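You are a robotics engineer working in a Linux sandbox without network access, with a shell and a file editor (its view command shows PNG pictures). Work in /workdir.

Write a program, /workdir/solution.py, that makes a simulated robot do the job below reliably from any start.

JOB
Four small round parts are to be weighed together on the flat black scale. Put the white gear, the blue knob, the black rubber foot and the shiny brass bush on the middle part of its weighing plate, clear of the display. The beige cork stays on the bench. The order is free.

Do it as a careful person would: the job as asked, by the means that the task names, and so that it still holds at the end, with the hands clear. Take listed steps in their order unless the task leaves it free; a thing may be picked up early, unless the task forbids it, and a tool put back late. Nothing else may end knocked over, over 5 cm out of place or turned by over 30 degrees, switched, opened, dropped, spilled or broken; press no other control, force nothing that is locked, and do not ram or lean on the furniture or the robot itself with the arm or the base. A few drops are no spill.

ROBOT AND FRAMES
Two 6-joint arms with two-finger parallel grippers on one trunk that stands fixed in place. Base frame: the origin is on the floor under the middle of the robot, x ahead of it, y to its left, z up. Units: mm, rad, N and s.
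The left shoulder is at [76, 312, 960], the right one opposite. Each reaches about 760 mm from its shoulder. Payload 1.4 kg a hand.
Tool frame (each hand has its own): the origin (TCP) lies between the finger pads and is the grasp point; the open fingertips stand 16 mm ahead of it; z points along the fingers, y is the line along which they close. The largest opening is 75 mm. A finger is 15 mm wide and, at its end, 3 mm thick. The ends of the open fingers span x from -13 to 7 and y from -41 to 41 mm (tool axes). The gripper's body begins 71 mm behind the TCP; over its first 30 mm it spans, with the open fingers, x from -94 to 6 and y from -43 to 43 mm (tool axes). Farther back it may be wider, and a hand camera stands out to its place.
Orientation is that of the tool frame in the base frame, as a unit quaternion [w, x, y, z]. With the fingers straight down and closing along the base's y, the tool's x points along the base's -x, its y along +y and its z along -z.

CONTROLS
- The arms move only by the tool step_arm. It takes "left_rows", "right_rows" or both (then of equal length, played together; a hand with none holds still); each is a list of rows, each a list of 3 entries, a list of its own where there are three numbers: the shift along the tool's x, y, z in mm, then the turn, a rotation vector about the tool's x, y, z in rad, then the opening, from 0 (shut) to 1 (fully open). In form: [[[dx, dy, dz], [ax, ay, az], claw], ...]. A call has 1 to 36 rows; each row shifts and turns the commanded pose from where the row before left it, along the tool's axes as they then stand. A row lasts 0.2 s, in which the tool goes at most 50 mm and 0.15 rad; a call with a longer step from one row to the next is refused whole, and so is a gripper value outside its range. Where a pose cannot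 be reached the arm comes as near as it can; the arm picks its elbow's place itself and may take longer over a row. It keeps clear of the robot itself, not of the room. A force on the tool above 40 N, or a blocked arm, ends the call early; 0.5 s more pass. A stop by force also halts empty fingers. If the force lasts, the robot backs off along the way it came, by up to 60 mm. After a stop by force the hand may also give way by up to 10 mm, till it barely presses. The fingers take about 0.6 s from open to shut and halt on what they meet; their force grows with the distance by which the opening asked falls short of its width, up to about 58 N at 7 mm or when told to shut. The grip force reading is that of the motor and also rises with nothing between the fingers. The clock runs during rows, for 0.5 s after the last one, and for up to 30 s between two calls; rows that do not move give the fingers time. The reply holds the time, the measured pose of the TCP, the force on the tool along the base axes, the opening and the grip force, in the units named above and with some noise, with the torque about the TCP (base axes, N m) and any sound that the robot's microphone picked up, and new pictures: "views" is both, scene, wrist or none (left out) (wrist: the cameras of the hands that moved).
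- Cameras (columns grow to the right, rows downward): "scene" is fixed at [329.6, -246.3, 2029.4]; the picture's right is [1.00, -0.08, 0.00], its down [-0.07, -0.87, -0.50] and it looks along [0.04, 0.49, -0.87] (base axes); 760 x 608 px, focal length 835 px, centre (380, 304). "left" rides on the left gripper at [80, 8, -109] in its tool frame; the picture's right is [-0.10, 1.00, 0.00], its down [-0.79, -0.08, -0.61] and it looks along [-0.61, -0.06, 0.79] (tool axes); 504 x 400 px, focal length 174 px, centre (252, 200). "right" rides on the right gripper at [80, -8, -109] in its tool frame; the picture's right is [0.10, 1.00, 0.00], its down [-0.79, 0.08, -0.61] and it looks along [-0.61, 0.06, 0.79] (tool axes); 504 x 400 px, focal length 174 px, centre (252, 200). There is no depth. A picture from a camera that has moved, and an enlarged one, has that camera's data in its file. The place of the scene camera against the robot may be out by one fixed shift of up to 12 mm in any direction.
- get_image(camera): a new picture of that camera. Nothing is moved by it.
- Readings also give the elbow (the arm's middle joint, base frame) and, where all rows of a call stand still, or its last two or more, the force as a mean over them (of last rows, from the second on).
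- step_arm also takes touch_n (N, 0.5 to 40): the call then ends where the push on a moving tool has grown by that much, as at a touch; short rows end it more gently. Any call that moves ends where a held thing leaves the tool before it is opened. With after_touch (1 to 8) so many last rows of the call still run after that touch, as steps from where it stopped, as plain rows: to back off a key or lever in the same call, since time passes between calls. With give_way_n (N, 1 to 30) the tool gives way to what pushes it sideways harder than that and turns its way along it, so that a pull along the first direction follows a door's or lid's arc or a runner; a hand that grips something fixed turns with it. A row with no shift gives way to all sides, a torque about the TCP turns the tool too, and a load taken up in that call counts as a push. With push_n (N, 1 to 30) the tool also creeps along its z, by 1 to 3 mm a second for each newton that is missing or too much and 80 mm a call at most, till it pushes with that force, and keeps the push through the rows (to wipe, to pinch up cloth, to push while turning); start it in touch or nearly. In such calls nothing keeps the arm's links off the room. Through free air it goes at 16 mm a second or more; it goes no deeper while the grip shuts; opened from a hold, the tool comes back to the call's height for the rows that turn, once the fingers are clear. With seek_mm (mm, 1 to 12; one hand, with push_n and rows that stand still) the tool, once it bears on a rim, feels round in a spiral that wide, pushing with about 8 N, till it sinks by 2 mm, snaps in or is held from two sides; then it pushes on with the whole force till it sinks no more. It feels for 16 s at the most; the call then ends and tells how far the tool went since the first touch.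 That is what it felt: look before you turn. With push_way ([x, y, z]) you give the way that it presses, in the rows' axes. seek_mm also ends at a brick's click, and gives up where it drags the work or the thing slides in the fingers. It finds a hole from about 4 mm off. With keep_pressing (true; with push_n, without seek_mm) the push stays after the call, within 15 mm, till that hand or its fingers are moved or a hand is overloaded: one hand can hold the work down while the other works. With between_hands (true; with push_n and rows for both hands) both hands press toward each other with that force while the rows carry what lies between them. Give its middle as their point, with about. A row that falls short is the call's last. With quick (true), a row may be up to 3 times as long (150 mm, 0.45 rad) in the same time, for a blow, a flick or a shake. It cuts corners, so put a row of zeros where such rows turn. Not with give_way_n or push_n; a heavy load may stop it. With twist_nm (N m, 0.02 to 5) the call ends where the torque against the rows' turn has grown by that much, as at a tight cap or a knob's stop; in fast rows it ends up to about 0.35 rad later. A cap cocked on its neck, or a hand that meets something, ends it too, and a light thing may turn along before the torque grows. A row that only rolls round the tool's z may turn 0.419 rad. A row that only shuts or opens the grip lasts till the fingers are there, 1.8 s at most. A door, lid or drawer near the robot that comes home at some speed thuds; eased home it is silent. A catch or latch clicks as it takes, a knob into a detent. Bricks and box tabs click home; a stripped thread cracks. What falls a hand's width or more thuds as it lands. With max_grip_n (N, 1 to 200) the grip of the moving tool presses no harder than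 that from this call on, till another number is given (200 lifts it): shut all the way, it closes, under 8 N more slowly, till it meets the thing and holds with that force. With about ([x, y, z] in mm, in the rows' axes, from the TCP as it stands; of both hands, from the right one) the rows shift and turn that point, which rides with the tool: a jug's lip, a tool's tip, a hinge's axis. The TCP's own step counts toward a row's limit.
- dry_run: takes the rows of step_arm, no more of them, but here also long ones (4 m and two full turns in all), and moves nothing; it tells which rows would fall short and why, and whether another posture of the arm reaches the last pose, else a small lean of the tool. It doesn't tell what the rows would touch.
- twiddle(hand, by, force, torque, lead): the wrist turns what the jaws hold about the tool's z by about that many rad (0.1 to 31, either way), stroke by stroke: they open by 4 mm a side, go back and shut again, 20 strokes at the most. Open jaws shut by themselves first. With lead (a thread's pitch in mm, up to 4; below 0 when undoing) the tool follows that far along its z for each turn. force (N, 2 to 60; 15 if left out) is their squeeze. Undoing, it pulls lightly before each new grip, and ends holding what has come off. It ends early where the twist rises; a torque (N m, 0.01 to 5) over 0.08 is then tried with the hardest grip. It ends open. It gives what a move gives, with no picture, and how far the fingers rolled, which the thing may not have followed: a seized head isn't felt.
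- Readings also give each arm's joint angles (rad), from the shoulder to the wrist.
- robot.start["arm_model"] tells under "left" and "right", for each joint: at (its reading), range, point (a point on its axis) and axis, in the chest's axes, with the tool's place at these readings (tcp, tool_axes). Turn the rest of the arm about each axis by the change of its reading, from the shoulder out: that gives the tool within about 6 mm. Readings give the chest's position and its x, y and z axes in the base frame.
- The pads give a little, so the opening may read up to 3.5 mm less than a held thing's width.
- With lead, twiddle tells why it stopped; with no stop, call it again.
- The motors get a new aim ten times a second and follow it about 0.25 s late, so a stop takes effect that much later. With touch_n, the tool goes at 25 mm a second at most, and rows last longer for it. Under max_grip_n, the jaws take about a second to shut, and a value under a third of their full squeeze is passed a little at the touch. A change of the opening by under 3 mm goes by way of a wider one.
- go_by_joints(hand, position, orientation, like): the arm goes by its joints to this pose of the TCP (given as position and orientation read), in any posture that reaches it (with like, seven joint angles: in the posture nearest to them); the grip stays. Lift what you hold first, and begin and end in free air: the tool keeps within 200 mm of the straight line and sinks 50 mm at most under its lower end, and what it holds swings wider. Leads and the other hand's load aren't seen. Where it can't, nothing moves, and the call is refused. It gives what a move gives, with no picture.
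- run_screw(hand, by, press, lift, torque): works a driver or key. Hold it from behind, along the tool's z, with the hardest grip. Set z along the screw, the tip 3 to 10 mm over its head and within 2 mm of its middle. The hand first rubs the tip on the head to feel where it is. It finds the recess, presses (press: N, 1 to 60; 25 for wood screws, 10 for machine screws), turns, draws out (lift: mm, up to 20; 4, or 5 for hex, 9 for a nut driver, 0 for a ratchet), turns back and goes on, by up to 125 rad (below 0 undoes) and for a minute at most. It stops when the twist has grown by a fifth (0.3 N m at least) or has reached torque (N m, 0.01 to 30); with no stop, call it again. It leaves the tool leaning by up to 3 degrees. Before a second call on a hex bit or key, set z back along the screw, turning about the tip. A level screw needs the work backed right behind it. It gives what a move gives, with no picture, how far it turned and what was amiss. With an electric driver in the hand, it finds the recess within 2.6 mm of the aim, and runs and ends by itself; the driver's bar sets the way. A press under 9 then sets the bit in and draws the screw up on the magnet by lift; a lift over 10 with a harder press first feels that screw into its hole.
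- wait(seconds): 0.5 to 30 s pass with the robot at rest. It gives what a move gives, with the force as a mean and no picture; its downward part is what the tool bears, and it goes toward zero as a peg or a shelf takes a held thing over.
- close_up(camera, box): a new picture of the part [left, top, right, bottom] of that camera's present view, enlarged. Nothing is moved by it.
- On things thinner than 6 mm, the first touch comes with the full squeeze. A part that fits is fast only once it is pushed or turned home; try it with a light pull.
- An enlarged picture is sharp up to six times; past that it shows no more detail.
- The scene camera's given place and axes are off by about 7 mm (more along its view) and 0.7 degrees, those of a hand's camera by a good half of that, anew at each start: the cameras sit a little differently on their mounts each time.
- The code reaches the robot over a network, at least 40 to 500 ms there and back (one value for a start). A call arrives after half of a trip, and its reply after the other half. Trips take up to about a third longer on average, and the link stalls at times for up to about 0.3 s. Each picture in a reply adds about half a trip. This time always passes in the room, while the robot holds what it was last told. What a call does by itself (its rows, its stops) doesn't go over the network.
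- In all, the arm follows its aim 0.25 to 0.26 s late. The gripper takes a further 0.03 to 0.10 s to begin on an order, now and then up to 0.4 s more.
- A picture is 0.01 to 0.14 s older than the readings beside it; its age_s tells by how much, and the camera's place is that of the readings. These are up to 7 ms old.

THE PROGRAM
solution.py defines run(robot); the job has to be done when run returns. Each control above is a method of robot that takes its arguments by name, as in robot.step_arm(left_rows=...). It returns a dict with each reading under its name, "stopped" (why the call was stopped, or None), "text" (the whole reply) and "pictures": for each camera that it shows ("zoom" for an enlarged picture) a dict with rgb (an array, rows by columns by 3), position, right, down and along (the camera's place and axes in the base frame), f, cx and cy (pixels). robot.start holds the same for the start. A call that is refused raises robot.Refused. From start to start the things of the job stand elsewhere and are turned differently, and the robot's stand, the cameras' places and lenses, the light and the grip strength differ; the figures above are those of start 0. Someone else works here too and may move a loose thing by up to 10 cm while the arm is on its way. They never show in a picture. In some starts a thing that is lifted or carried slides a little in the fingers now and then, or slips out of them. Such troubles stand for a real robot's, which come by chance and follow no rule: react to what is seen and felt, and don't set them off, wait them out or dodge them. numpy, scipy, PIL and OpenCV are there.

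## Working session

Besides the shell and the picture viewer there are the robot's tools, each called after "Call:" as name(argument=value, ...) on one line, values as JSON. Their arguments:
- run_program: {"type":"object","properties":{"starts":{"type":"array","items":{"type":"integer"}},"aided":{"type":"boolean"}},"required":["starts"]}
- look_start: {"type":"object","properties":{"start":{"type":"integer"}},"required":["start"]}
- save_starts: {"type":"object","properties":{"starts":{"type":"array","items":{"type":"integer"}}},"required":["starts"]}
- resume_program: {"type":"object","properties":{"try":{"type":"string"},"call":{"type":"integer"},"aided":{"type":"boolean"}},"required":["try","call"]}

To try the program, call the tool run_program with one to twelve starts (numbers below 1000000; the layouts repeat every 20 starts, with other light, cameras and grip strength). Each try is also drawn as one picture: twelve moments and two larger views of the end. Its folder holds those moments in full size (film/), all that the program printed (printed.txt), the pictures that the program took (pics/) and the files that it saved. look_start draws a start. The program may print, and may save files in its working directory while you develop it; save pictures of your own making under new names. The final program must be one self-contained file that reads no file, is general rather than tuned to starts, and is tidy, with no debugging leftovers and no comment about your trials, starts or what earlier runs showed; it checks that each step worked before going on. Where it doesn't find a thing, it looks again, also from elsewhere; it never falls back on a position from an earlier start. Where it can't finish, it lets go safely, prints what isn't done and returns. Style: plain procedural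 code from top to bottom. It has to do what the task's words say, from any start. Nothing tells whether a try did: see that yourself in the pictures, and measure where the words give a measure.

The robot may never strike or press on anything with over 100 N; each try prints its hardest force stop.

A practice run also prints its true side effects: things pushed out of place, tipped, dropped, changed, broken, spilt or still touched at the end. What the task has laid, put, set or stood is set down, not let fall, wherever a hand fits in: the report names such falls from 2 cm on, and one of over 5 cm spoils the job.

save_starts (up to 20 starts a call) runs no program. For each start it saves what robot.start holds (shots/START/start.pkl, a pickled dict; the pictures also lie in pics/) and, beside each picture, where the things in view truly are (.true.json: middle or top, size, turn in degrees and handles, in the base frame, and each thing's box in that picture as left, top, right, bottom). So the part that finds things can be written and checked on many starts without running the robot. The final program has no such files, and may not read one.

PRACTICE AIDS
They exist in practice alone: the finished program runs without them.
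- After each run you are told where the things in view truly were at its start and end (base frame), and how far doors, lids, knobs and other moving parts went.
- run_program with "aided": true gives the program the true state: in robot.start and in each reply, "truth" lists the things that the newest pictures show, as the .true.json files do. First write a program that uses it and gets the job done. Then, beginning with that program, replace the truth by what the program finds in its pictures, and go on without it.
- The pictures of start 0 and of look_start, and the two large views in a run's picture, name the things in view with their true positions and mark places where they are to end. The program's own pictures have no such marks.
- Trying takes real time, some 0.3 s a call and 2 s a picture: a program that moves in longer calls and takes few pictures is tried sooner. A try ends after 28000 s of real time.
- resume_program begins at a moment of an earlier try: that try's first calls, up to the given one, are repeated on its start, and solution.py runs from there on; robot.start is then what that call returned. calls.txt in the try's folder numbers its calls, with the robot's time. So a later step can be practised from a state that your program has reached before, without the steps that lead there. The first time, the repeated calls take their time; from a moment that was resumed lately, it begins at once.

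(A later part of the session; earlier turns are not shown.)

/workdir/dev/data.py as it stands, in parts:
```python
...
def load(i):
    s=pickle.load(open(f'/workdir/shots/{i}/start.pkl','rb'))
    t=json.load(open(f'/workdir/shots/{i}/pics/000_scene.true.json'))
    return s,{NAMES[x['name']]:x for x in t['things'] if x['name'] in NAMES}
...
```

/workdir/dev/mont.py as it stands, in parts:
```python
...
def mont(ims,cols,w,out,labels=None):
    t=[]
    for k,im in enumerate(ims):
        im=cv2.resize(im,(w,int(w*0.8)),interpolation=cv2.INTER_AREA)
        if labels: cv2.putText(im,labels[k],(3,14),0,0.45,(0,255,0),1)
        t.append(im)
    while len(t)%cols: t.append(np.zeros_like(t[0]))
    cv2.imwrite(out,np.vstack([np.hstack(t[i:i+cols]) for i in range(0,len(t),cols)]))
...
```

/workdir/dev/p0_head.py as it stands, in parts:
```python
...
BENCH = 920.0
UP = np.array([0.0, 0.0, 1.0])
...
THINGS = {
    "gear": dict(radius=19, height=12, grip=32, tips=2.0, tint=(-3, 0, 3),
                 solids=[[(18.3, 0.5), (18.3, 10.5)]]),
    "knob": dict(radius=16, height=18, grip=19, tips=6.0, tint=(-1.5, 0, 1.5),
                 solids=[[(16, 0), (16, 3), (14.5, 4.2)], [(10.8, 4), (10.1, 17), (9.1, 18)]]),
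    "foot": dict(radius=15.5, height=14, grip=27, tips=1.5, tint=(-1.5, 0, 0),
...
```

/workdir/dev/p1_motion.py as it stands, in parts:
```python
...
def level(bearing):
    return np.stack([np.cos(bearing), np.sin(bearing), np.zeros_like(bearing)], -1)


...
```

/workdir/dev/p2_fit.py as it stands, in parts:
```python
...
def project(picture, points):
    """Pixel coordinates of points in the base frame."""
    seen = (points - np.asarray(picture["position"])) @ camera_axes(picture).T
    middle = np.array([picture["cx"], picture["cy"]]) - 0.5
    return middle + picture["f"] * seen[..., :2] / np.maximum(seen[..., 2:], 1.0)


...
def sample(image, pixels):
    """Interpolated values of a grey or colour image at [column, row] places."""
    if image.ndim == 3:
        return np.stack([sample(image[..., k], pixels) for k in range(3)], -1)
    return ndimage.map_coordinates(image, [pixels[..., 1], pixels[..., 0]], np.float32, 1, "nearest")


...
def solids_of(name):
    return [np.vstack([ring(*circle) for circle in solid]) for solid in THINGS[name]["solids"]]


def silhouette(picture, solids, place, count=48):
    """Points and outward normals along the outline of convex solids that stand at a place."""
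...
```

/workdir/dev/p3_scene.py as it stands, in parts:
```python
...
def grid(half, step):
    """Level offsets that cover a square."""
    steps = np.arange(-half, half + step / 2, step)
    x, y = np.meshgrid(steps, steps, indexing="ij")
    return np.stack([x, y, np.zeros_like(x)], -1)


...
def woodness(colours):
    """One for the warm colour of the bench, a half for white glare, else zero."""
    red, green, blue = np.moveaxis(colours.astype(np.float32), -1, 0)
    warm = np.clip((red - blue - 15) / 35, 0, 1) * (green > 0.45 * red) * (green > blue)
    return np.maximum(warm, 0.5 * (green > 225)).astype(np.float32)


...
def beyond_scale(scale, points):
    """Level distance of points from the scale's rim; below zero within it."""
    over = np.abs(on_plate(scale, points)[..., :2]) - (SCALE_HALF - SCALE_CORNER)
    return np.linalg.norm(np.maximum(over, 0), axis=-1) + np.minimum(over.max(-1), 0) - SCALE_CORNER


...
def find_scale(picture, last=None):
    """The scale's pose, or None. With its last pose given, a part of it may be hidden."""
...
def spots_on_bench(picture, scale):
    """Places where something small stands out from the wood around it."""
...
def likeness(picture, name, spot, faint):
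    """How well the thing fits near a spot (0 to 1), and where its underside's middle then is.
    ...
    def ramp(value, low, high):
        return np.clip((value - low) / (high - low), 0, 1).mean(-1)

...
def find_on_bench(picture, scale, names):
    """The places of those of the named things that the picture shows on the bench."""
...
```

```bash
cd /workdir && cat dev/p2_fit.py dev/p3_scene.py dev/tscene.py dev/data.py dev/collect.py dev/mont.py
```

```text
# ---------------------------------------------------------------- fitting outlines in a picture

def camera_axes(picture):
    return np.array([picture["right"], picture["down"], picture["along"]], float)


def project(picture, points):
    """Pixel coordinates of points in the base frame."""
    seen = (points - np.asarray(picture["position"])) @ camera_axes(picture).T
    middle = np.array([picture["cx"], picture["cy"]]) - 0.5
    return middle + picture["f"] * seen[..., :2] / np.maximum(seen[..., 2:], 1.0)


def sight_line(picture, pixel):
    """The direction in which a pixel looks, scaled to a depth of one."""
    middle = np.array([picture["cx"], picture["cy"]]) - 0.5
    return np.append((pixel - middle) / picture["f"], 1.0) @ camera_axes(picture)


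def sample(image, pixels):
    """Interpolated values of a grey or colour image at [column, row] places."""
    if image.ndim == 3:
        return np.stack([sample(image[..., k], pixels) for k in range(3)], -1)
    return ndimage.map_coordinates(image, [pixels[..., 1], pixels[..., 0]], np.float32, 1, "nearest")


def ring(radius, height=0.0, count=32):
    return radius * level(np.arange(count) * 2 * np.pi / count) + height * UP


def solids_of(name):
    return [np.vstack([ring(*circle) for circle in solid]) for solid in THINGS[name]["solids"]]


def silhouette(picture, solids, place, count=48):
    """Points and outward normals along the outline of convex solids that stand at a place."""
    hulls = [cv2.convexHull(project(picture, solid + place).astype(np.float32))[:, 0] for solid in solids]
    points, normals = [], []
    for hull in hulls:
        sides = np.roll(hull, -1, 0) - hull
        lengths = np.linalg.norm(sides, axis=1) + 1e-6
        ends = np.cumsum(lengths)
        along = (np.arange(count) + 0.5) / count * ends[-1]
        k = np.searchsorted(ends, along)
        ways = sides[k] / lengths[k, None]
        for point, way in zip(hull[k] + ways * (along - ends[k] + lengths[k])[:, None], ways):
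            if all(cv2.pointPolygonTest(other, tuple(map(float, point)), True) < -1
                   for other in hulls if other is not hull):
                points.append(point)
                normals.append([way[1], -way[0]])
    return np.array(points), np.array(normals)


def fit_outline(picture, image, outline, guess, across, along):
    """Where the outline best follows edges of the image, which is higher inside the thing.

    outline(place) gives points and normals. The search goes so far across and along the line
    of sight from the guess. Gives the place and the share of the outline that is borne out.
    """
    camera = np.asarray(picture["position"])
    depth = (guess - camera) @ picture["along"]
    pixel = project(picture, guess)
    per_mm = picture["f"] / depth

    def place_of(at):
        return camera + (depth + at[2]) * sight_line(picture, pixel + per_mm * np.asarray(at[:2]))

    def support(smooth, points, normals, gap, full):
        step = sample(smooth, points - gap * normals) - sample(smooth, points + gap * normals)
        return np.tanh(step / full).mean(-1)

    blurred = cv2.GaussianBlur(image, (0, 0), 0.7 * per_mm)
    steps = np.arange(-across, across + 0.1, 1.5)
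    shifts = np.stack(np.meshgrid(steps, steps), -1).reshape(-1, 2)
    found = []
    for farther in np.linspace(-along, along, 2 * int(along / 12) + 3):
        points, normals = outline(place_of([0, 0, farther]))
        scores = support(blurred, points + per_mm * shifts[:, None], normals, 1.2 * per_mm, 0.5)
        found.append((scores.max(), *shifts[scores.argmax()], farther))
    at = np.array(max(found)[1:])
    sharp = cv2.GaussianBlur(image, (0, 0), 0.8)
    for smooth, gap in ((blurred, per_mm), (sharp, 1.5)):
        simplex = at + np.vstack([np.zeros(3), np.diag([0.6, 0.6, 4.0])])
        at = optimize.minimize(lambda x: -support(smooth, *outline(place_of(x)), gap, 1.0), at,
                               method="Nelder-Mead",
                               options=dict(initial_simplex=simplex, xatol=0.05, fatol=1e-3, maxfev=150)).x
    return place_of(at), support(sharp, *outline(place_of(at)), max(per_mm, 2.5), 0.35)


# ---------------------------------------------------------------- finding things from afar

def grid(half, step):
    """Level offsets that cover a square."""
    steps = np.arange(-half, half + step / 2, step)
    x, y = np.meshgrid(steps, steps, indexing="ij")
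    return np.stack([x, y, np.zeros_like(x)], -1)


def view_from_above(picture, places):
    """The picture's colours at a grid of places, and which of these it shows."""
    pixels = project(picture, places).astype(np.float32)
    shown = np.all((pixels > 0) & (pixels < np.array(picture["rgb"].shape[1::-1]) - 1), -1)
    colours = cv2.remap(np.ascontiguousarray(picture["rgb"]), np.clip(pixels, -1, 4000), None,
                        cv2.INTER_LINEAR, borderMode=cv2.BORDER_REPLICATE)
    return colours, shown


def woodness(colours):
    """One for the warm colour of the bench, a half for white glare, else zero."""
    red, green, blue = np.moveaxis(colours.astype(np.float32), -1, 0)
    warm = np.clip((red - blue - 15) / 35, 0, 1) * (green > 0.45 * red) * (green > blue)
    return np.maximum(warm, 0.5 * (green > 225)).astype(np.float32)


def scale_axes(scale):
    """Rows: the scale's x, y and z in the base frame. A scale is [x, y, z of its plate, turn]."""
    return np.array([level(scale[3]), level(scale[3] + np.pi / 2), UP])


def on_plate(scale, points):
    """Points in the scale's own axes, from the middle of its plate."""
    return (points - scale[:3]) @ scale_axes(scale).T


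def beyond_scale(scale, points):
    """Level distance of points from the scale's rim; below zero within it."""
    over = np.abs(on_plate(scale, points)[..., :2]) - (SCALE_HALF - SCALE_CORNER)
    return np.linalg.norm(np.maximum(over, 0), axis=-1) + np.minimum(over.max(-1), 0) - SCALE_CORNER


def display_contrast(picture, scale):
    """How plainly the frame of the display shows where this pose of the scale puts it."""
    frame = np.array([[DISPLAY_X + x, y, 0] for x in (-12, 12) for y in (-30, 30)])
    points, normals = silhouette(picture, [frame @ scale_axes(scale)], scale[:3])
    across = np.stack([sample(picture["rgb"], points + k * normals) for k in range(-3, 4)])
    return np.tanh(np.ptp(across, axis=0).max(-1) / 30).mean()


def find_scale(picture, last=None):
    """The scale's pose, or None. With its last pose given, a part of it may be hidden."""
    centre, half = ([450, 0, 0], 900) if last is None else ([*last[:2], 0], 300)
    places = grid(half, 5.0) + centre + (BENCH + SCALE_HEIGHT / 2) * UP
    colours, shown = view_from_above(picture, places)
    wood = np.where(shown, woodness(colours), np.float32(0.3))
    allowed = shown if last is None else np.linalg.norm(places[..., :2] - last[:2], axis=-1) < 140
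    found = []
    for turn in np.arange(0, np.pi, np.pi / 36):
        rim = beyond_scale(np.array([0, 0, 0, turn]), grid(160, 5.0))
        around, within = (rim > 5) & (rim < 22), (rim < 0) & (rim > -35)
        scores = cv2.filter2D(wood, -1, around / around.sum() - within / within.sum()) * allowed
        found.append((scores.max(), *places.reshape(-1, 3)[scores.argmax(), :2], turn))

    corner = ring(SCALE_CORNER, count=32) @ Rotation.from_euler("z", 0.1).as_matrix()
    plate = corner + np.sign(corner) * [*(SCALE_HALF - SCALE_CORNER), 0]
    body = np.vstack([plate, plate - (SCALE_HEIGHT - 4) * UP])
    image = woodness(picture["rgb"]) + picture["rgb"][..., 0].clip(0, 160) / np.float32(400)

    def support(at, gap):
        scale = np.array([at[0], at[1], BENCH + SCALE_HEIGHT, at[2]])
        points, normals = silhouette(picture, [at[3] * body @ scale_axes(scale)], scale[:3], 120)
        step = sample(image, points + gap * normals) - sample(image, points - gap * normals)
        return np.tanh(step / 0.6).mean() - 20 * (at[3] - 1) ** 2

    at = np.array([*max(found)[1:], 1.0])
    for gap in (4.0, 1.5):
        simplex = at + np.vstack([np.zeros(4), np.diag([3, 3, 0.03, 0.015])])
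        at = optimize.minimize(lambda x: -support(x, gap), at, method="Nelder-Mead",
                               options=dict(initial_simplex=simplex, maxfev=120)).x
    if support(at, 4.0) < (0.55 if last is None else 0.35):
        return None
    ends = [np.array([at[0], at[1], BENCH + SCALE_HEIGHT, at[2] - flip]) for flip in (0, np.pi)]
    if last is not None:
        return max(ends, key=lambda scale: np.cos(scale[3] - last[3]))
    return max(ends, key=lambda scale: display_contrast(picture, scale))


def spots_on_bench(picture, scale):
    """Places where something small stands out from the wood around it."""
    places = grid(900, 2.0)[190:690] + [450, 0, BENCH + 10]
    colours, shown = view_from_above(picture, places)
    usual = cv2.medianBlur(colours, 35)
    odd = np.tanh(cv2.absdiff(colours, usual).max(-1) / np.float32(35))
    odd = cv2.GaussianBlur(odd, (0, 0), 3.0) - cv2.GaussianBlur(odd, (0, 0), 12.0)
    odd *= shown & (cv2.blur(woodness(colours), (41, 41)) > 0.25)
    if scale is not None:
        odd *= beyond_scale(scale, places) > 0
    peaks = (odd == ndimage.maximum_filter(odd, 9)) & (odd > 0.12)
    return places[peaks][np.argsort(-odd[peaks])[:40]] - 10 * UP


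def likeness(picture, name, spot, faint):
    """How well the thing fits near a spot (0 to 1), and where its underside's middle then is.

    Edges count from a contrast of faint on.
    """
    places = spot + grid(12, 1.0).reshape(-1, 3)
    shifts = (project(picture, places) - project(picture, spot))[:, None]
    per_mm = picture["f"] / ((spot - np.asarray(picture["position"])) @ picture["along"])

    def top(radius):
        pixels = project(picture, spot + ring(radius, THINGS[name]["height"] - 0.5, 12))
        return sample(picture["rgb"], pixels + shifts)

    def ramp(value, low, high):
        return np.clip((value - low) / (high - low), 0, 1).mean(-1)

    points, normals = silhouette(picture, solids_of(name), spot, 24)
    inner, middle, outer = (sample(picture["rgb"], points + shifts + k * 1.6 * per_mm * normals)
                            for k in (-1, 0, 1))
    step = (np.abs(inner - middle) + np.abs(middle - outer)).max(-1)
    edge = np.tanh(step / faint).mean(-1) * (0.85 + 0.15 * np.tanh(step / 150).mean(-1))
    if name == "bush":
        rim = top(7.0)
        look = ramp(rim[..., 1] - top(3.0)[..., 1], 0, 18) * ramp(rim[..., 0] - rim[..., 2], -40, -15)
    elif name == "gear":
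        face = np.concatenate([top(7.0), top(10.0), top(13.0)], 1)
        white = face.min(-1) / (face.max(-1) + 10)
        look = (ramp(top(7.0)[..., 1] - top(1.2)[..., 1], 0, 20) * ramp(white, 0.6, 0.75)
                * ramp(face[..., 1] / (face[..., 1].max(-1, keepdims=True) + 20), 0.65, 0.8))
    else:
        red, green, blue = np.moveaxis(np.concatenate([top(3.0), top(7.5)], 1), -1, 0)
        if name == "knob":
            look = ramp((blue - red) / (blue + red + 20), 0.03, 0.12)
        elif name == "foot":
            look = ramp(np.maximum(red, blue), 140, 100) * ramp(np.abs(red - blue), 40, 25)
        else:
            even = ramp(green / (green.max(-1, keepdims=True) + 1), 0.8, 0.92)
            look = ramp(green - blue, 10, 25) * even
    scores = edge * look
    return scores.max(), places[scores.argmax()]


def find_on_bench(picture, scale, names):
    """The places of those of the named things that the picture shows on the bench."""
    fits = []
    for spot in spots_on_bench(picture, scale):
        for name in names:
            score, place = likeness(picture, name, spot, 25.0)
            around = sample(picture["rgb"], project(picture, place + ring(THINGS[name]["radius"] + 12)))
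            fits.append((score * min(1.0, woodness(around).mean() / 0.4), name, place))
    found = {}
    for score, name, place in sorted(fits, key=lambda fit: -fit[0]):
        if score > 0.55 and name not in found and all(np.linalg.norm(place - p) > 20 for p in found.values()):
            found[name] = place
    return found


import pickle,glob,sys,time
sys.path.insert(0,'dev')
from mont import mont
from data import *
src=''.join(open(f'dev/{f}.py').read() for f in ('p0_head','p1_motion','p2_fit','p3_scene'))
src=src.replace("    found = {}\n    for score, name","    global FITS; FITS=fits\n    found = {}\n    for score, name").replace("    if support(at, 4.0) <","    global SUP; SUP=(support(at,4.0),at[3])\n    if support(at, 4.0) <")
exec(src)
np.set_printoptions(precision=2,suppress=True,linewidth=200)
def one(i):
    s,t=load(i); pic=s['pictures']['scene']; t0=time.time()
    sc=find_scale(pic); F=find_on_bench(pic,sc,list(THINGS)); dt=time.time()-t0
    a=np.radians(t['pan']['yaw']+90); c=np.array(t['pan']['top'])-18*level(a)
    if sc is None: print(i,'NO SCALE',SUP); return None
    off=sc[:3]-c; T={n:np.array([*t[n]['centre'][:2],BENCH]) for n in PARTS if n in t}
    T['cork']=c+40*level(a)-180*level(a+np.pi/2)-18*UP
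    dc=display_contrast(pic,sc),display_contrast(pic,sc+[0,0,0,np.pi])
    row=[i,SUP[0],SUP[1],np.degrees(np.angle(np.exp(1j*(sc[3]-a)))),np.linalg.norm(off),dc[0]-dc[1],dt]
    msg=''
    for n in THINGS:
        if n not in T: row+=[np.nan,np.nan]; continue
        good=max([f[0] for f in FITS if f[1]==n and np.linalg.norm(f[2]-off-T[n])<17]+[0])
        bad=max([(f[0],*f[2]) for f in FITS if f[1]==n and np.linalg.norm(f[2]-off-T[n])>25]+[(0,)])
        row+=[good,bad[0]]
        if n not in F or np.linalg.norm(F[n]-off-T[n])>17 or good<0.65 or bad[0]>0.5: msg+=f" {n}:{'ok' if n in F and np.linalg.norm(F[n]-off-T[n])<17 else 'WRONG' if n in F else 'MISS'} {good:.2f}/{bad[0]:.2f}@{min(T,key=lambda k:np.linalg.norm(T[k]+off-bad[1:])) if min(np.linalg.norm(T[k]+off-bad[1:]) for k in T)<25 else np.round(bad[1:3])}"
    if msg: print(i,msg,flush=True)
    return row
if __name__=='__main__':
    from multiprocessing import Pool
    cv2.setNumThreads(1)
    R=np.array([r for r in Pool(2).map(one,[int(a) for a in sys.argv[1:]] or ids()) if r])
    print('i sup size ang off disp dt | gear knob foot bush cork'); print(np.nanmin(R,0));print(np.nanmedian(R,0));print(np.nanmax(R,0))
import pickle,json,numpy as np,os
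NAMES={'nylon gear':'gear','brass bush':'bush','control knob':'knob','rubber foot':'foot','cork stopper':'cork','bench scale pan':'pan'}
def load(i):
    s=pickle.load(open(f'/workdir/shots/{i}/start.pkl','rb'))
    t=json.load(open(f'/workdir/shots/{i}/pics/000_scene.true.json'))
    return s,{NAMES[x['name']]:x for x in t['things'] if x['name'] in NAMES}
def ids(): return sorted(int(d) for d in os.listdir('/workdir/shots'))
import pickle
LOG=[]
NAMES={'nylon gear':'gear','brass bush':'bush','control knob':'knob','rubber foot':'foot','cork stopper':'cork','bench scale pan':'pan'}
def truth(r):
    t=r['truth']; t=t['things'] if isinstance(t,dict) else t
    return {NAMES[x['name']]:np.array(x.get('centre',x.get('top')),float) for x in t if x['name'] in NAMES}
def snap(robot,arm,tag,box,P=None):
    r=robot.close_up(camera=arm['name'],box=box)
    LOG.append(dict(tag=tag,arm=dict(arm),pic=dict(r['pictures']['zoom']),truth=truth(r),P=P))
def run(robot):
    arms=[new_arm(robot,n) for n in ('left','right')]
    for a in arms: park(robot,a)
    r=robot.get_image(camera='scene'); T=truth(r)
    LOG.append(dict(tag='scene',pic=dict(r['pictures']['scene']),truth=T))
    for arm in arms:
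        mine=[n for n in PARTS if min(arms,key=lambda a:polar(a,T[n])[0]) is arm]
        if not mine: continue
        b=polar(arm,T[mine[0]])[1]
        travel(robot,arm,pose_at(arm,330,b,1030,0.45))
        snap(robot,arm,'tips',[182,130,322,241])
        for n in mine:
            d,b=polar(arm,T[n])
            for lean in np.radians(np.arange(25,50,3)):
                p=np.array([*T[n][:2],BENCH+20,b,lean,0])
                if reach_left(arm,p)[0]>20: break
            if n=='bush': p[4]=np.radians(20+(int(T[n][0])%4)*7)
            travel(robot,arm,p)
            settle(robot,arm,shifted(p,60*UP),3)
            snap(robot,arm,n,[147,55,357,222],T[n])
            settle(robot,arm,shifted(p,35*UP-10*level(b)),2)
            snap(robot,arm,n,[168,95,336,228],T[n])
        park(robot,arm)
    pickle.dump(LOG,open('log.pkl','wb'))
import sys,cv2,numpy as np
def mont(ims,cols,w,out,labels=None):
    t=[]
    for k,im in enumerate(ims):
        im=cv2.resize(im,(w,int(w*0.8)),interpolation=cv2.INTER_AREA)
        if labels: cv2.putText(im,labels[k],(3,14),0,0.45,(0,255,0),1)
        t.append(im)
    while len(t)%cols: t.append(np.zeros_like(t[0]))
    cv2.imwrite(out,np.vstack([np.hstack(t[i:i+cols]) for i in range(0,len(t),cols)]))
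if __name__=='__main__':
    fs=sys.argv[3:]
    mont([cv2.imread(f) for f in fs],int(sys.argv[1]),int(sys.argv[2]),'/workdir/dev/v.png',[f.split('/')[-1][:-4] for f in fs])
```

```bash
cd /workdir && cat > dev/lay.py <<'E'
import sys; sys.path.insert(0,'dev')
from data import *
np.set_printoptions(precision=0,suppress=True,linewidth=200)
for L in range(20):
    T={}
    for i in (L,L+20,L+40,L+60):
        s,t=load(i)
        if i==L or len(t)>len(T): T=t; I=i
    out=f'{L}({I}) '
    for n in ('pan','gear','knob','foot','bush'):
        if n not in T: out+=f' {n}:-'; continue
        p=np.array(T[n].get('centre',T[n].get('top')))
        out+=f" {n}({p[0]:.0f},{p[1]:.0f}) L{np.hypot(p[0]-60,p[1]-300):.0f} R{np.hypot(p[0]-60,p[1]+300):.0f}|"
    print(out)
E
python3 dev/lay.py; python3 dev/mont.py 2 700 shots/14/pics/000_scene.png shots/2/pics/000_scene.png shots/38/pics/000_scene.png shots/65/pics/000_scene.png
```

```text
0(40)  pan(578,277) L519 R775| gear(510,442) L472 R868| knob(667,499) L639 R1003| foot(372,228) L320 R613| bush(343,137) L327 R521|
1(1)  pan(578,-18) L608 R590| gear(395,205) L348 R606| knob(613,119) L582 R694| foot(492,149) L458 R623| bush(429,-183) L608 R387|
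2(2)  pan(578,-7) L602 R595| gear(492,127) L465 R607| knob(768,194) L716 R863| foot(384,138) L362 R545| bush(343,-165) L544 R314|
3(3)  pan(578,175) L533 R703| gear(577,406) L528 R875| knob(660,336) L601 R874| foot(415,282) L355 R682| bush(422,175) L383 R597|
4(4)  pan(609,230) L553 R763| gear(402,457) L376 R831| knob(634,387) L581 R895| foot(568,369) L513 R840| bush(375,102) L372 R511|
5(5)  pan(578,284) L518 R781| gear(561,431) L518 R886| knob(713,432) L666 R981| foot(511,423) L467 R852| bush(366,122) L354 R521|
6(6)  pan(530,130) L500 R637| gear(526,377) L472 R822| knob(590,333) L531 R826| foot(396,284) L336 R674| bush(348,139) L330 R525|
7(7)  pan(578,8) L595 R603| gear(410,244) L354 R647| knob(650,272) L591 R822| foot(452,139) L424 R589| bush(376,110) L369 R518|
8(8)  pan(578,-50) L625 R575| gear(526,256) L468 R725| knob(636,269) L577 R810| foot(519,126) L491 R626| bush(513,-162) L647 R474|
9(9)  pan(578,-15) L606 R591| gear(513,208) L462 R681| knob(725,229) L669 R850| foot(412,24) L447 R478| bush(451,-156) L601 R417|
10(10)  pan(578,209) L526 R726| gear(382,384) L333 R756| knob(624,362) L567 R870| foot(348,300) L288 R666| bush(379,136) L359 R540|
11(11)  pan(578,-23) L610 R587| gear(424,186) L381 R607| knob(677,144) L636 R760| foot(369,106) L365 R510| bush(449,-165) L606 R412|
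12(12)  pan(578,190) L530 R713| gear(409,452) L381 R829| knob(689,494) L658 R1013| foot(519,331) L460 R780| bush(340,129) L328 R512|
13(13)  pan(511,589) L536 R997| gear(292,643) L414 R971| knob(426,881) L687 R1236| foot(296,535) L333 R868| bush(432,339) L374 R739|
14(14)  pan(678,-10) L691 R683| gear(558,303) L498 R782| knob(820,299) L760 R968| foot(446,-19) L501 R477| bush(518,-100) L608 R500|
15(15)  pan(578,-19) L608 R589| gear(446,337) L388 R745| knob(684,288) L624 R857| foot(540,140) L506 R651| bush(341,-153) L533 R317|
16(16)  pan(613,130) L579 R701| gear(620,431) L575 R921| knob(782,322) L722 R953| foot(366,338) L308 R708| bush(440,39) L461 R509|
17(17)  pan(678,163) L633 R772| gear(494,390) L443 R815| knob(706,318) L646 R894| foot(604,312) L544 R819| bush(467,21) L493 R518|
18(18)  pan(578,153) L538 R688| gear(385,274) L326 R660| knob(629,468) L593 R956| foot(394,329) L335 R712| bush(396,155) L366 R566|
19(19)  pan(578,-53) L627 R574| gear(528,281) L468 R746| knob(742,234) L685 R866| foot(394,181) L355 R586| bush(369,-94) L501 R371|
```

View /workdir/dev/v.png

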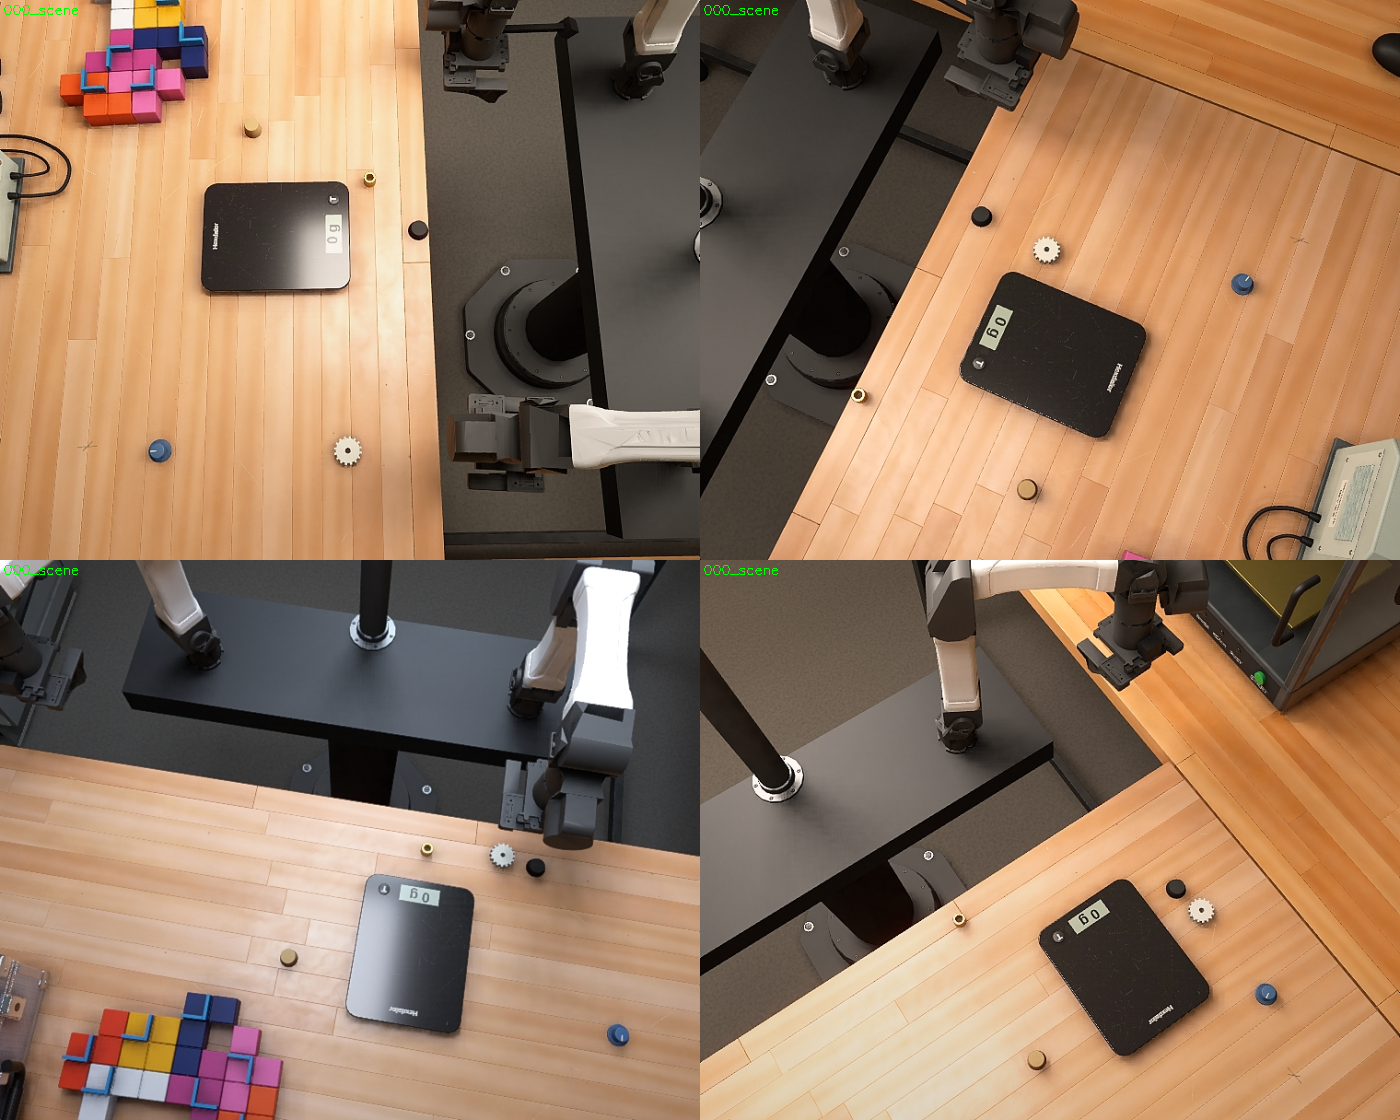

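```bash
cd /workdir && cat > dev/t1.py <<'E'
import sys; sys.argv=sys.argv[:1]
exec(open('dev/tscene.py').read().split("if __name__")[0])
for i in (38,65,70):
    s,t=load(i); pic=s['pictures']['scene']
    sc=find_scale(pic)
    a=np.radians(t['pan']['yaw']+90); c=np.array(t['pan']['top'])-18*level(a); off=sc[:3]-c
    g=np.array([*t['gear']['centre'][:2],BENCH])+off
    sp=spots_on_bench(pic,sc); d=np.linalg.norm(sp-g,axis=1)
    print(i,len(sp),[(k,round(d[k])) for k in np.argsort(d)[:3]],likeness(pic,'gear',g,25.),g)
E
python3 dev/t1.py
```

```text
38 40 [(np.int64(9), 14), (np.int64(12), 59), (np.int64(4), 60)] (np.float32(0.8578967), array([384.19, 275.38, 920.  ])) [388.19 273.38 920.  ]
65 40 [(np.int64(12), 14), (np.int64(3), 55), (np.int64(38), 115)] (np.float32(0.90106887), array([570.97, 425.67, 920.  ])) [573.97 424.67 920.  ]
70 40 [(np.int64(16), 18), (np.int64(38), 72), (np.int64(10), 93)] (np.float32(0.78989655), array([387.55, 385.61, 920.  ])) [390.55 386.61 920.  ]
```

```bash
cd /workdir && python3 - <<'E'
import re
p=open('dev/p2_fit.py').read()
p=p.replace('''    if image.ndim == 3:
        return np.stack([sample(image[..., k], pixels) for k in range(3)], -1)
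    return ndimage''','''    if image.ndim == 3:
        rows = np.clip(pixels, -1, 4000).astype(np.float32).reshape(-1, *pixels.shape[-2:])
        colours = cv2.remap(np.ascontiguousarray(image), rows, None, cv2.INTER_LINEAR,
                            borderMode=cv2.BORDER_REPLICATE)
        return colours.reshape(*pixels.shape[:-1], 3).astype(np.float32)
    return ndimage''')
open('dev/p2_fit.py','w').write(p)
p=open('dev/p3_scene.py').read()
p=p.replace('''    pixels = project(picture, places).astype(np.float32)
    shown = np.all((pixels > 0) & (pixels < np.array(picture["rgb"].shape[1::-1]) - 1), -1)
    colours = cv2.remap(np.ascontiguousarray(picture["rgb"]), np.clip(pixels, -1, 4000), None,
                        cv2.INTER_LINEAR, borderMode=cv2.BORDER_REPLICATE)
    return colours, shown
''','''    pixels = project(picture, places)
    shown = np.all((pixels > 0) & (pixels < np.array(picture["rgb"].shape[1::-1]) - 1), -1)
    return sample(picture["rgb"], pixels).astype(np.uint8), shown
''')
p=p.replace('''    places = spot + grid(12, 1.0).reshape(-1, 3)''','''    places = spot + grid(THINGS[name]["radius"] + 3, 1.0).reshape(-1, 3)''')
open('dev/p3_scene.py','w').write(p)
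t=open('dev/tscene.py').read()
t=t.replace("or good<0.65 or bad[0]>0.5: msg","or (n!='cork' and (good<0.7 or bad[0]>0.68)): msg")
open('dev/tscene.py','w').write(t)
E
python3 -c "import cv2;print(cv2.__version__)"; time python3 dev/tscene.py
```

```text
4.12.0
10  gear:MISS 0.52/0.28@[490. 226.]
11  knob:ok 0.91/0.79@[ 683. -370.]
4  knob:ok 0.90/0.76@[ 716. -245.]
14  knob:ok 0.89/0.71@[ 835. -471.]
5  knob:ok 0.92/0.80@[ 691. -256.]
6  foot:ok 0.97/0.71@[106. 548.]
8  knob:ok 0.91/0.74@[ 692. -348.] foot:ok 0.97/0.69@[348. 298.]
20  foot:ok 0.97/0.71@[294. 766.]
30  knob:ok 0.92/0.86@[ 676. -358.]
21  cork:WRONG 0.49/0.57@[ 354. -344.]
25  foot:ok 0.96/0.71@[100. 598.]
35  knob:ok 0.89/0.74@[ 696. -338.]
36  foot:ok 0.78/0.69@[308. 652.]
38  knob:ok 0.93/0.78@[ 695. -156.]
29  foot:ok 0.97/0.76@[310. 684.]
39  knob:ok 0.94/0.72@[ 701. -356.]
50  gear:ok 0.57/0.22@[ -5. 595.]
51  knob:ok 0.91/0.77@[ 697. -358.] foot:ok 0.98/0.72@[292. 668.]
43  knob:ok 0.92/0.80@[ 696. -346.] foot:ok 0.95/0.69@[360. 284.]
56  foot:ok 0.65/0.65@[286. 646.]
58  gear:ok 0.63/0.17@bush
49  knob:ok 0.92/0.68@[ 689. -345.] foot:ok 0.98/0.69@[462. -74.]
60  knob:ok 0.86/0.74@[ 695. -267.]
61  knob:ok 0.93/0.75@[ 692. -357.]
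73  foot:ok 0.98/0.72@[448. 480.]
64  knob:ok 0.89/0.84@[ 702. -238.]
65  foot:ok 0.97/0.70@[164. 682.]
77  foot:ok 0.95/0.69@[400. 744.]
68  knob:ok 0.91/0.84@[ 686. -358.]
78  knob:ok 0.91/0.75@[ 673. -153.]
79  knob:ok 0.90/0.76@[ 704. -342.] cork:WRONG 0.00/0.60@[145. 464.]
i sup size ang off disp dt | gear knob foot bush cork
[ 0.    0.73  0.96 -0.86  2.23  0.17  1.44  0.52  0.09  0.85  0.    0.65  0.49  0.75  0.35  0.    0.47]
[39.5   0.96  0.99 -0.02 14.04  0.77  1.51  0.88  0.21  0.92  0.37  0.96  0.63  0.92  0.46  0.86  0.58]
[79.    0.98  1.02  1.01 32.46  0.87  1.65  0.92  0.42  0.94  0.86  0.98  0.76  0.95  0.66  0.97  0.77]
real	1m1.555s
user	1m59.847s
sys	0m0.956s
```

```bash
cd /workdir && cat > dev/t2.py <<'E'
import sys; sys.argv=sys.argv[:1]
exec(open('dev/tscene.py').read().split("if __name__")[0])
ims=[];labs=[]
for i,n,good in [(10,'gear',1),(50,'gear',1),(58,'gear',1),(56,'foot',1),(36,'foot',1),(30,'knob',0),(64,'knob',0),(68,'knob',0),(5,'knob',0),(29,'foot',0),(51,'foot',0),(73,'foot',0),(49,'foot',0),(43,'foot',0),(6,'foot',0),(79,'cork',1),(21,'cork',1),(21,'cork',0)]:
    s,t=load(i); pic=s['pictures']['scene']
    sc=find_scale(pic); F=find_on_bench(pic,sc,[n])
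    a=np.radians(t['pan']['yaw']+90); c=np.array(t['pan']['top'])-18*level(a); off=sc[:3]-c
    g=(np.array([*t[n]['centre'][:2],BENCH]) if n!='cork' else c+40*level(a)-180*level(a+np.pi/2)-18*UP)+off
    if not good: g=max([f for f in FITS if np.linalg.norm(f[2]-g)>25],key=lambda f:f[0])[2]
    u=project(pic,g+10*UP)
    ims.append(cv2.resize(cv2.getRectSubPix(np.ascontiguousarray(pic['rgb'][...,::-1]),(80,64),tuple(map(float,u))),None,fx=4,fy=4,interpolation=cv2.INTER_CUBIC)); labs.append(f'{i} {n} {good}')
mont(ims,6,240,'dev/v.png',labs)
E
python3 dev/t2.py
```

```text
(no output)
```

View /workdir/dev/v.png

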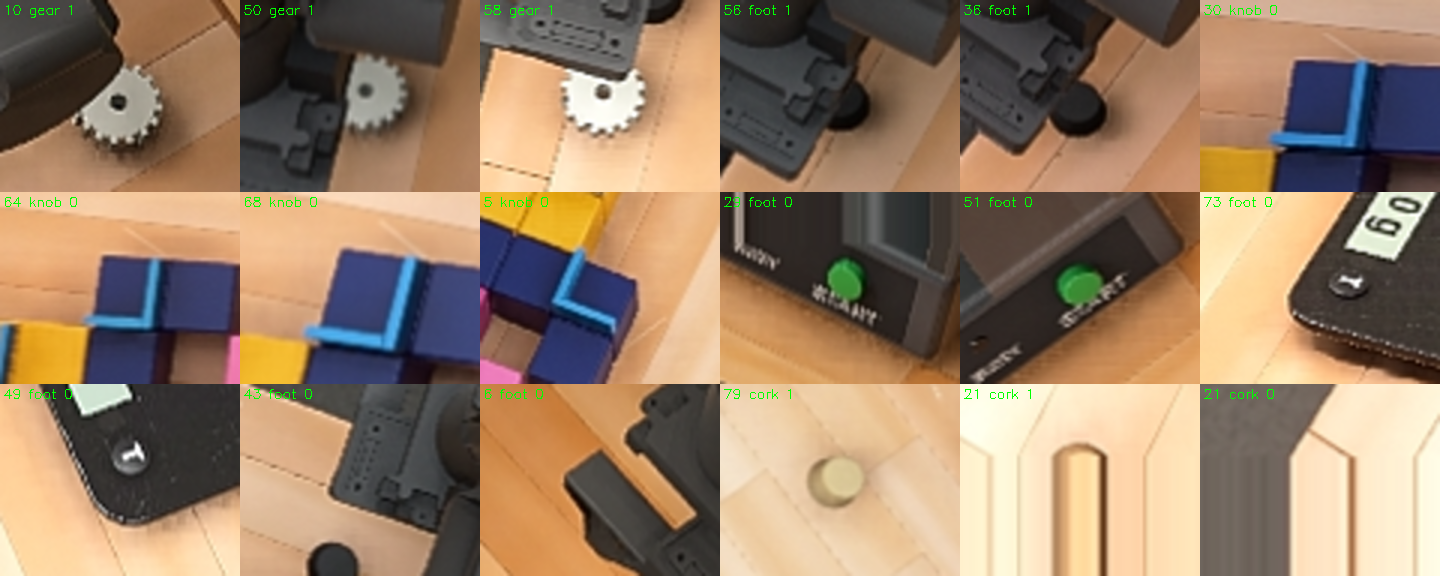

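```bash
cd /workdir && python3 - <<'E'
p=open('dev/p3_scene.py').read()
old=p[p.index("    step = (np.abs(inner - middle)"):p.index('''    if name == "bush":''')]
new='''    step = (np.abs(inner - middle) + np.abs(middle - outer)).max(-1)
    edge = np.sort(np.tanh(step / faint), -1)[:, :len(points) * 2 // 3].mean(-1)
    edge *= 0.85 + 0.15 * np.tanh(step / 150).mean(-1)
'''
p=p.replace(old,new)
p=p.replace('''ramp(np.maximum(red, blue), 140, 100) * ramp(np.abs(red - blue), 40, 25)''','''ramp(red, 140, 100) * ramp(np.ptp([red, green, blue], axis=0), 40, 25)''')
old=p[p.index("            around = sample("):p.index("    found = {}\n")]
new='''            points, normals = silhouette(picture, solids_of(name), place, 24)
            wood = woodness(sample(picture["rgb"], points + 4 * normals))
            if scale is None or beyond_scale(scale, place) > 0:
                fits.append((score * min(1.0, (wood > 0.15).mean() / 0.75), name, place))
'''
p=p.replace(old,new)
open('dev/p3_scene.py','w').write(p)
t=open('dev/tscene.py').read()
t=t.replace("bad[0]>0.68","bad[0]>0.6")
open('dev/tscene.py','w').write(t)
E
time python3 dev/tscene.py
```

```text
10  gear:MISS 0.41/0.07@[ 65. 293.] foot:MISS 0.51/0.32@[342. 426.]
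6  foot:ok 0.97/0.61@[106. 548.]
21  cork:MISS 0.38/0.41@[ 353. -344.]
36  foot:ok 0.68/0.30@[382. 398.]
50  gear:MISS 0.39/0.08@[202. 492.] foot:MISS 0.47/0.38@[928. -78.]
56  foot:MISS 0.39/0.39@[340. 280.]
58  gear:ok 0.59/0.10@bush foot:MISS 0.49/0.32@[432. 392.]
75  cork:MISS 0.49/0.47@[864. -99.]
79  knob:ok 0.90/0.61@[ 704. -342.] cork:MISS 0.00/0.35@[ 33. 466.]
i sup size ang off disp dt | gear knob foot bush cork
[ 0.    0.73  0.96 -0.86  2.23  0.17  1.4   0.39  0.03  0.85  0.    0.39  0.22  0.71  0.2   0.    0.23]
[39.5   0.96  0.99 -0.02 14.04  0.77  1.53  0.87  0.1   0.92  0.18  0.96  0.36  0.91  0.32  0.84  0.37]
[79.    0.98  1.02  1.01 32.46  0.87  1.61  0.92  0.28  0.94  0.61  0.98  0.61  0.95  0.5   0.97  0.52]
real	1m1.460s
user	2m0.630s
sys	0m0.875s
```

```bash
cd /workdir && sed -i 's/if score > 0.55 and name not in found/if score > 0.62 and name not in found/' dev/p3_scene.py && cat dev/tips.py dev/size2.py && cat > dev/t3.py <<'E'
import pickle,glob,sys
sys.path.insert(0,'dev')
from mont import mont
exec(''.join(open(f'dev/{f}.py').read() for f in ('p0_head','p1_motion','p2_fit','p3_scene')))
ims=[];labs=[]
for f in sorted(glob.glob('runs/009*/log.pkl')):
    for e in pickle.load(open(f,'rb')):
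        if e['tag']=='tips':
            pic=e['pic']; a=e['arm']; im=np.ascontiguousarray(pic['rgb'][...,::-1])
            for s in (-1,1):
                u=project(pic,a['position']+a['axes']@[3,s*(a['width']/2+1.6),16]); cv2.circle(im,tuple(int(round(v)) for v in u),4,(0,0,255),1)
            ims.append(im); labs.append(f[5:16]+a['name']); print(im.shape,pic['f'])
mont(ims,3,500,'dev/v.png',labs)
E
python3 dev/t3.py
```

```text
import pickle,numpy as np,cv2,sys
sys.path.insert(0,'dev')
from exp_head import quat
from mont import mont
np.set_printoptions(precision=2,suppress=True)
ims=[]
for d in ('runs/008_start14','runs/008_start16'):
    L=pickle.load(open(d+'/log.pkl','rb'))
    A=[]
    for k,(t,r) in enumerate(L):
        if t=='tips':
            q=L[k-1][1]; c=r['pictures']['zoom']; R=quat(q['left_orientation']); w=q['left_width']
            g=c['rgb'][:,:,0].astype(float)
            m=(g<0.5*(np.percentile(g,75)+np.percentile(g,3))).astype(np.uint8)
            n,lab,st,_=cv2.connectedComponentsWithStats(m)
            ax=np.array([R.T@c[a] for a in('right','down','along')])
            rays=[]
            im=c['rgb'][:,:,::-1].copy()
            for s in (-1,1):
                v=ax@(np.array([3,s*(w/2+1),16])-[80,8,-109]); u0=c['cx']+c['f']*v[0]/v[2]; v0=c['cy']+c['f']*v[1]/v[2]
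                yy,xx=np.nonzero(m); ok=(abs(xx-u0)<30)&(abs(yy-v0)<60); yy=yy[ok];xx=xx[ok]
                top=yy<yy.min()+4; u=xx[top].mean(); vv=yy.min()
                ray=ax.T@[(u+.5-c['cx'])/c['f'],(vv-c['cy'])/c['f'],1]; ray/=np.hypot(ray[0],ray[2]); rays.append(ray)
                cv2.circle(im,(int(u),int(vv)),2,(0,255,0),-1); cv2.circle(im,(int(u0),int(v0)),2,(0,0,255),-1)
            ims.append(im); A.append((w,rays[1][1]-rays[0][1])); print(w,rays)
    A=np.array(A); a,b=np.polyfit(A[:,1],A[:,0],1); print('dist',a,'2t',-b)
mont(ims,6,320,'dev/v.png')
L=pickle.load(open('runs/002_start15/log.pkl','rb'))
out=[]
for k,(t,r) in enumerate(L):
    if t=='zoom' and r['pictures']['zoom']['rgb'].shape[0]==608: print(k)
import pickle,glob,sys
sys.path.insert(0,'dev')
from mont import mont
from data import *
exec(open('dev/p0_head.py').read()+open('dev/p1_motion.py').read()+open('dev/p2_fit.py').read())
np.set_printoptions(precision=2,suppress=True)
TINT={'gear':(-3,0,3),'knob':(-1.5,0,1.5),'foot':(-1.5,0,0),'bush':(0,0,-3.5)}
def tinted(pic,t):
    rgb=pic['rgb'].astype(np.float32); return rgb@np.float32(t)/np.percentile(rgb[...,0],65)
def offsets(im,pts,nr,w=5):
    ts=np.arange(-w,w+.01,0.1); sm=cv2.GaussianBlur(im,(0,0),0.8)
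    g=np.array([sample(sm,pts+(t-1)*nr)-sample(sm,pts+(t+1)*nr) for t in ts])
    return pts+ts[g.argmax(0)][:,None]*nr
SH={'gear':(lambda a:[[(17,0),(17,a[0])]],[12]),
 'knob':(lambda a:[[(16,0),(16,a[0]),(14.5,a[1])],[(a[2],4),(a[3],17),(a[3]-1,18)]],[2.5,4,11,10.3]),
 'foot':(lambda a:[[(a[0],0),(15.5,a[1]),(a[2],a[3])]],[15,1.5,12,14]),
 'bush':(lambda a:[[(a[0],0),(9,1),(9,a[1]-1),(a[0],a[1])]],[8.3,18])}
E={n:[] for n in PARTS}
for d in sorted(glob.glob('runs/009*')):
    for e in pickle.load(open(d+'/log.pkl','rb')):
        if e['tag'] in PARTS: E[e['tag']].append(e)
mk=lambda s:[np.vstack([ring(*c,count=64) for c in x]) for x in s]
def dist(pic,sol,p,pts):
    hs=[cv2.convexHull(project(pic,s+p).astype(np.float32)) for s in sol]
    return np.array([max(cv2.pointPolygonTest(h,tuple(map(float,q)),True) for h in hs) for q in pts])
for n in PARTS:
    f,a0=SH[n]; D=[]
    for e in E[n][1::2]:
        pic=e['pic']; im=tinted(pic,TINT[n]); sol=mk(f(a0))
        p,s=fit_outline(pic,im,lambda q:silhouette(pic,sol,q),np.array([*e['P'][:2],BENCH]),40,35)
        D.append((pic,p,offsets(im,*silhouette(pic,sol,p))))
    k=len(a0)
    def res(x):
        out=[]
        for i,(pic,p,pts) in enumerate(D):
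            v=x[k+5*i:k+5*i+5]-10; R=Rotation.from_rotvec([v[3]/50,v[4]/50,0]).as_matrix()
            out+= [dist(pic,[s@R.T for s in mk(f(x[:k]))],p+v[:3],pts),v[3:]*0.3]
        return np.concatenate(out)
    r=optimize.least_squares(res,np.r_[a0,np.zeros(5*len(D))+10],diff_step=0.005,loss='soft_l1',f_scale=0.5,max_nfev=25)
    print(n,r.x[:k],np.abs(r.fun).mean(),(r.x[k:].reshape(-1,5)[:,3:]-10).round(1).tolist())
# gear's apparent size against the knob's and foot's, from the scene pictures
out=[]
for i in range(0,40):
    s,t=load(i); pic=s['pictures']['scene']; row=[]
    for n in ('gear','knob','foot'):
        if n not in t: break
        pic2=dict(pic); g=np.array([*t[n]['centre'][:2],BENCH]); b=t[n]['box']; c=((b[0]+b[2])//2,(b[1]+b[3])//2)
        pic2['rgb']=cv2.resize(cv2.getRectSubPix(pic['rgb'],(61,61),c),None,fx=3,fy=3,interpolation=cv2.INTER_CUBIC)
        pic2['f']=pic['f']*3; pic2['cx']=(pic['cx']-c[0]+30)*3; pic2['cy']=(pic['cy']-c[1]+30)*3
        ray=sight_line(pic2,np.array([91,91.])); g=pic['position']+ray*((g+7*UP-pic['position'])@pic['along'])-7*UP
        sol=mk(SH[n][0](SH[n][1])); im=tinted(pic2,TINT[n])
        p,sc=fit_outline(pic2,im,lambda q:silhouette(pic2,sol,q),g,4,60)
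        row.append(((g-pic['position'])@pic['along'])/((p-pic['position'])@pic['along']))
    else: out.append(row)
print(np.median(out,0),np.std(out,0))
(400, 504, 3) 627.4
(400, 504, 3) 627.4
(400, 504, 3) 627.4
(400, 504, 3) 627.4
(400, 504, 3) 627.4
(400, 504, 3) 627.4
(400, 504, 3) 627.4
(400, 504, 3) 627.4
```

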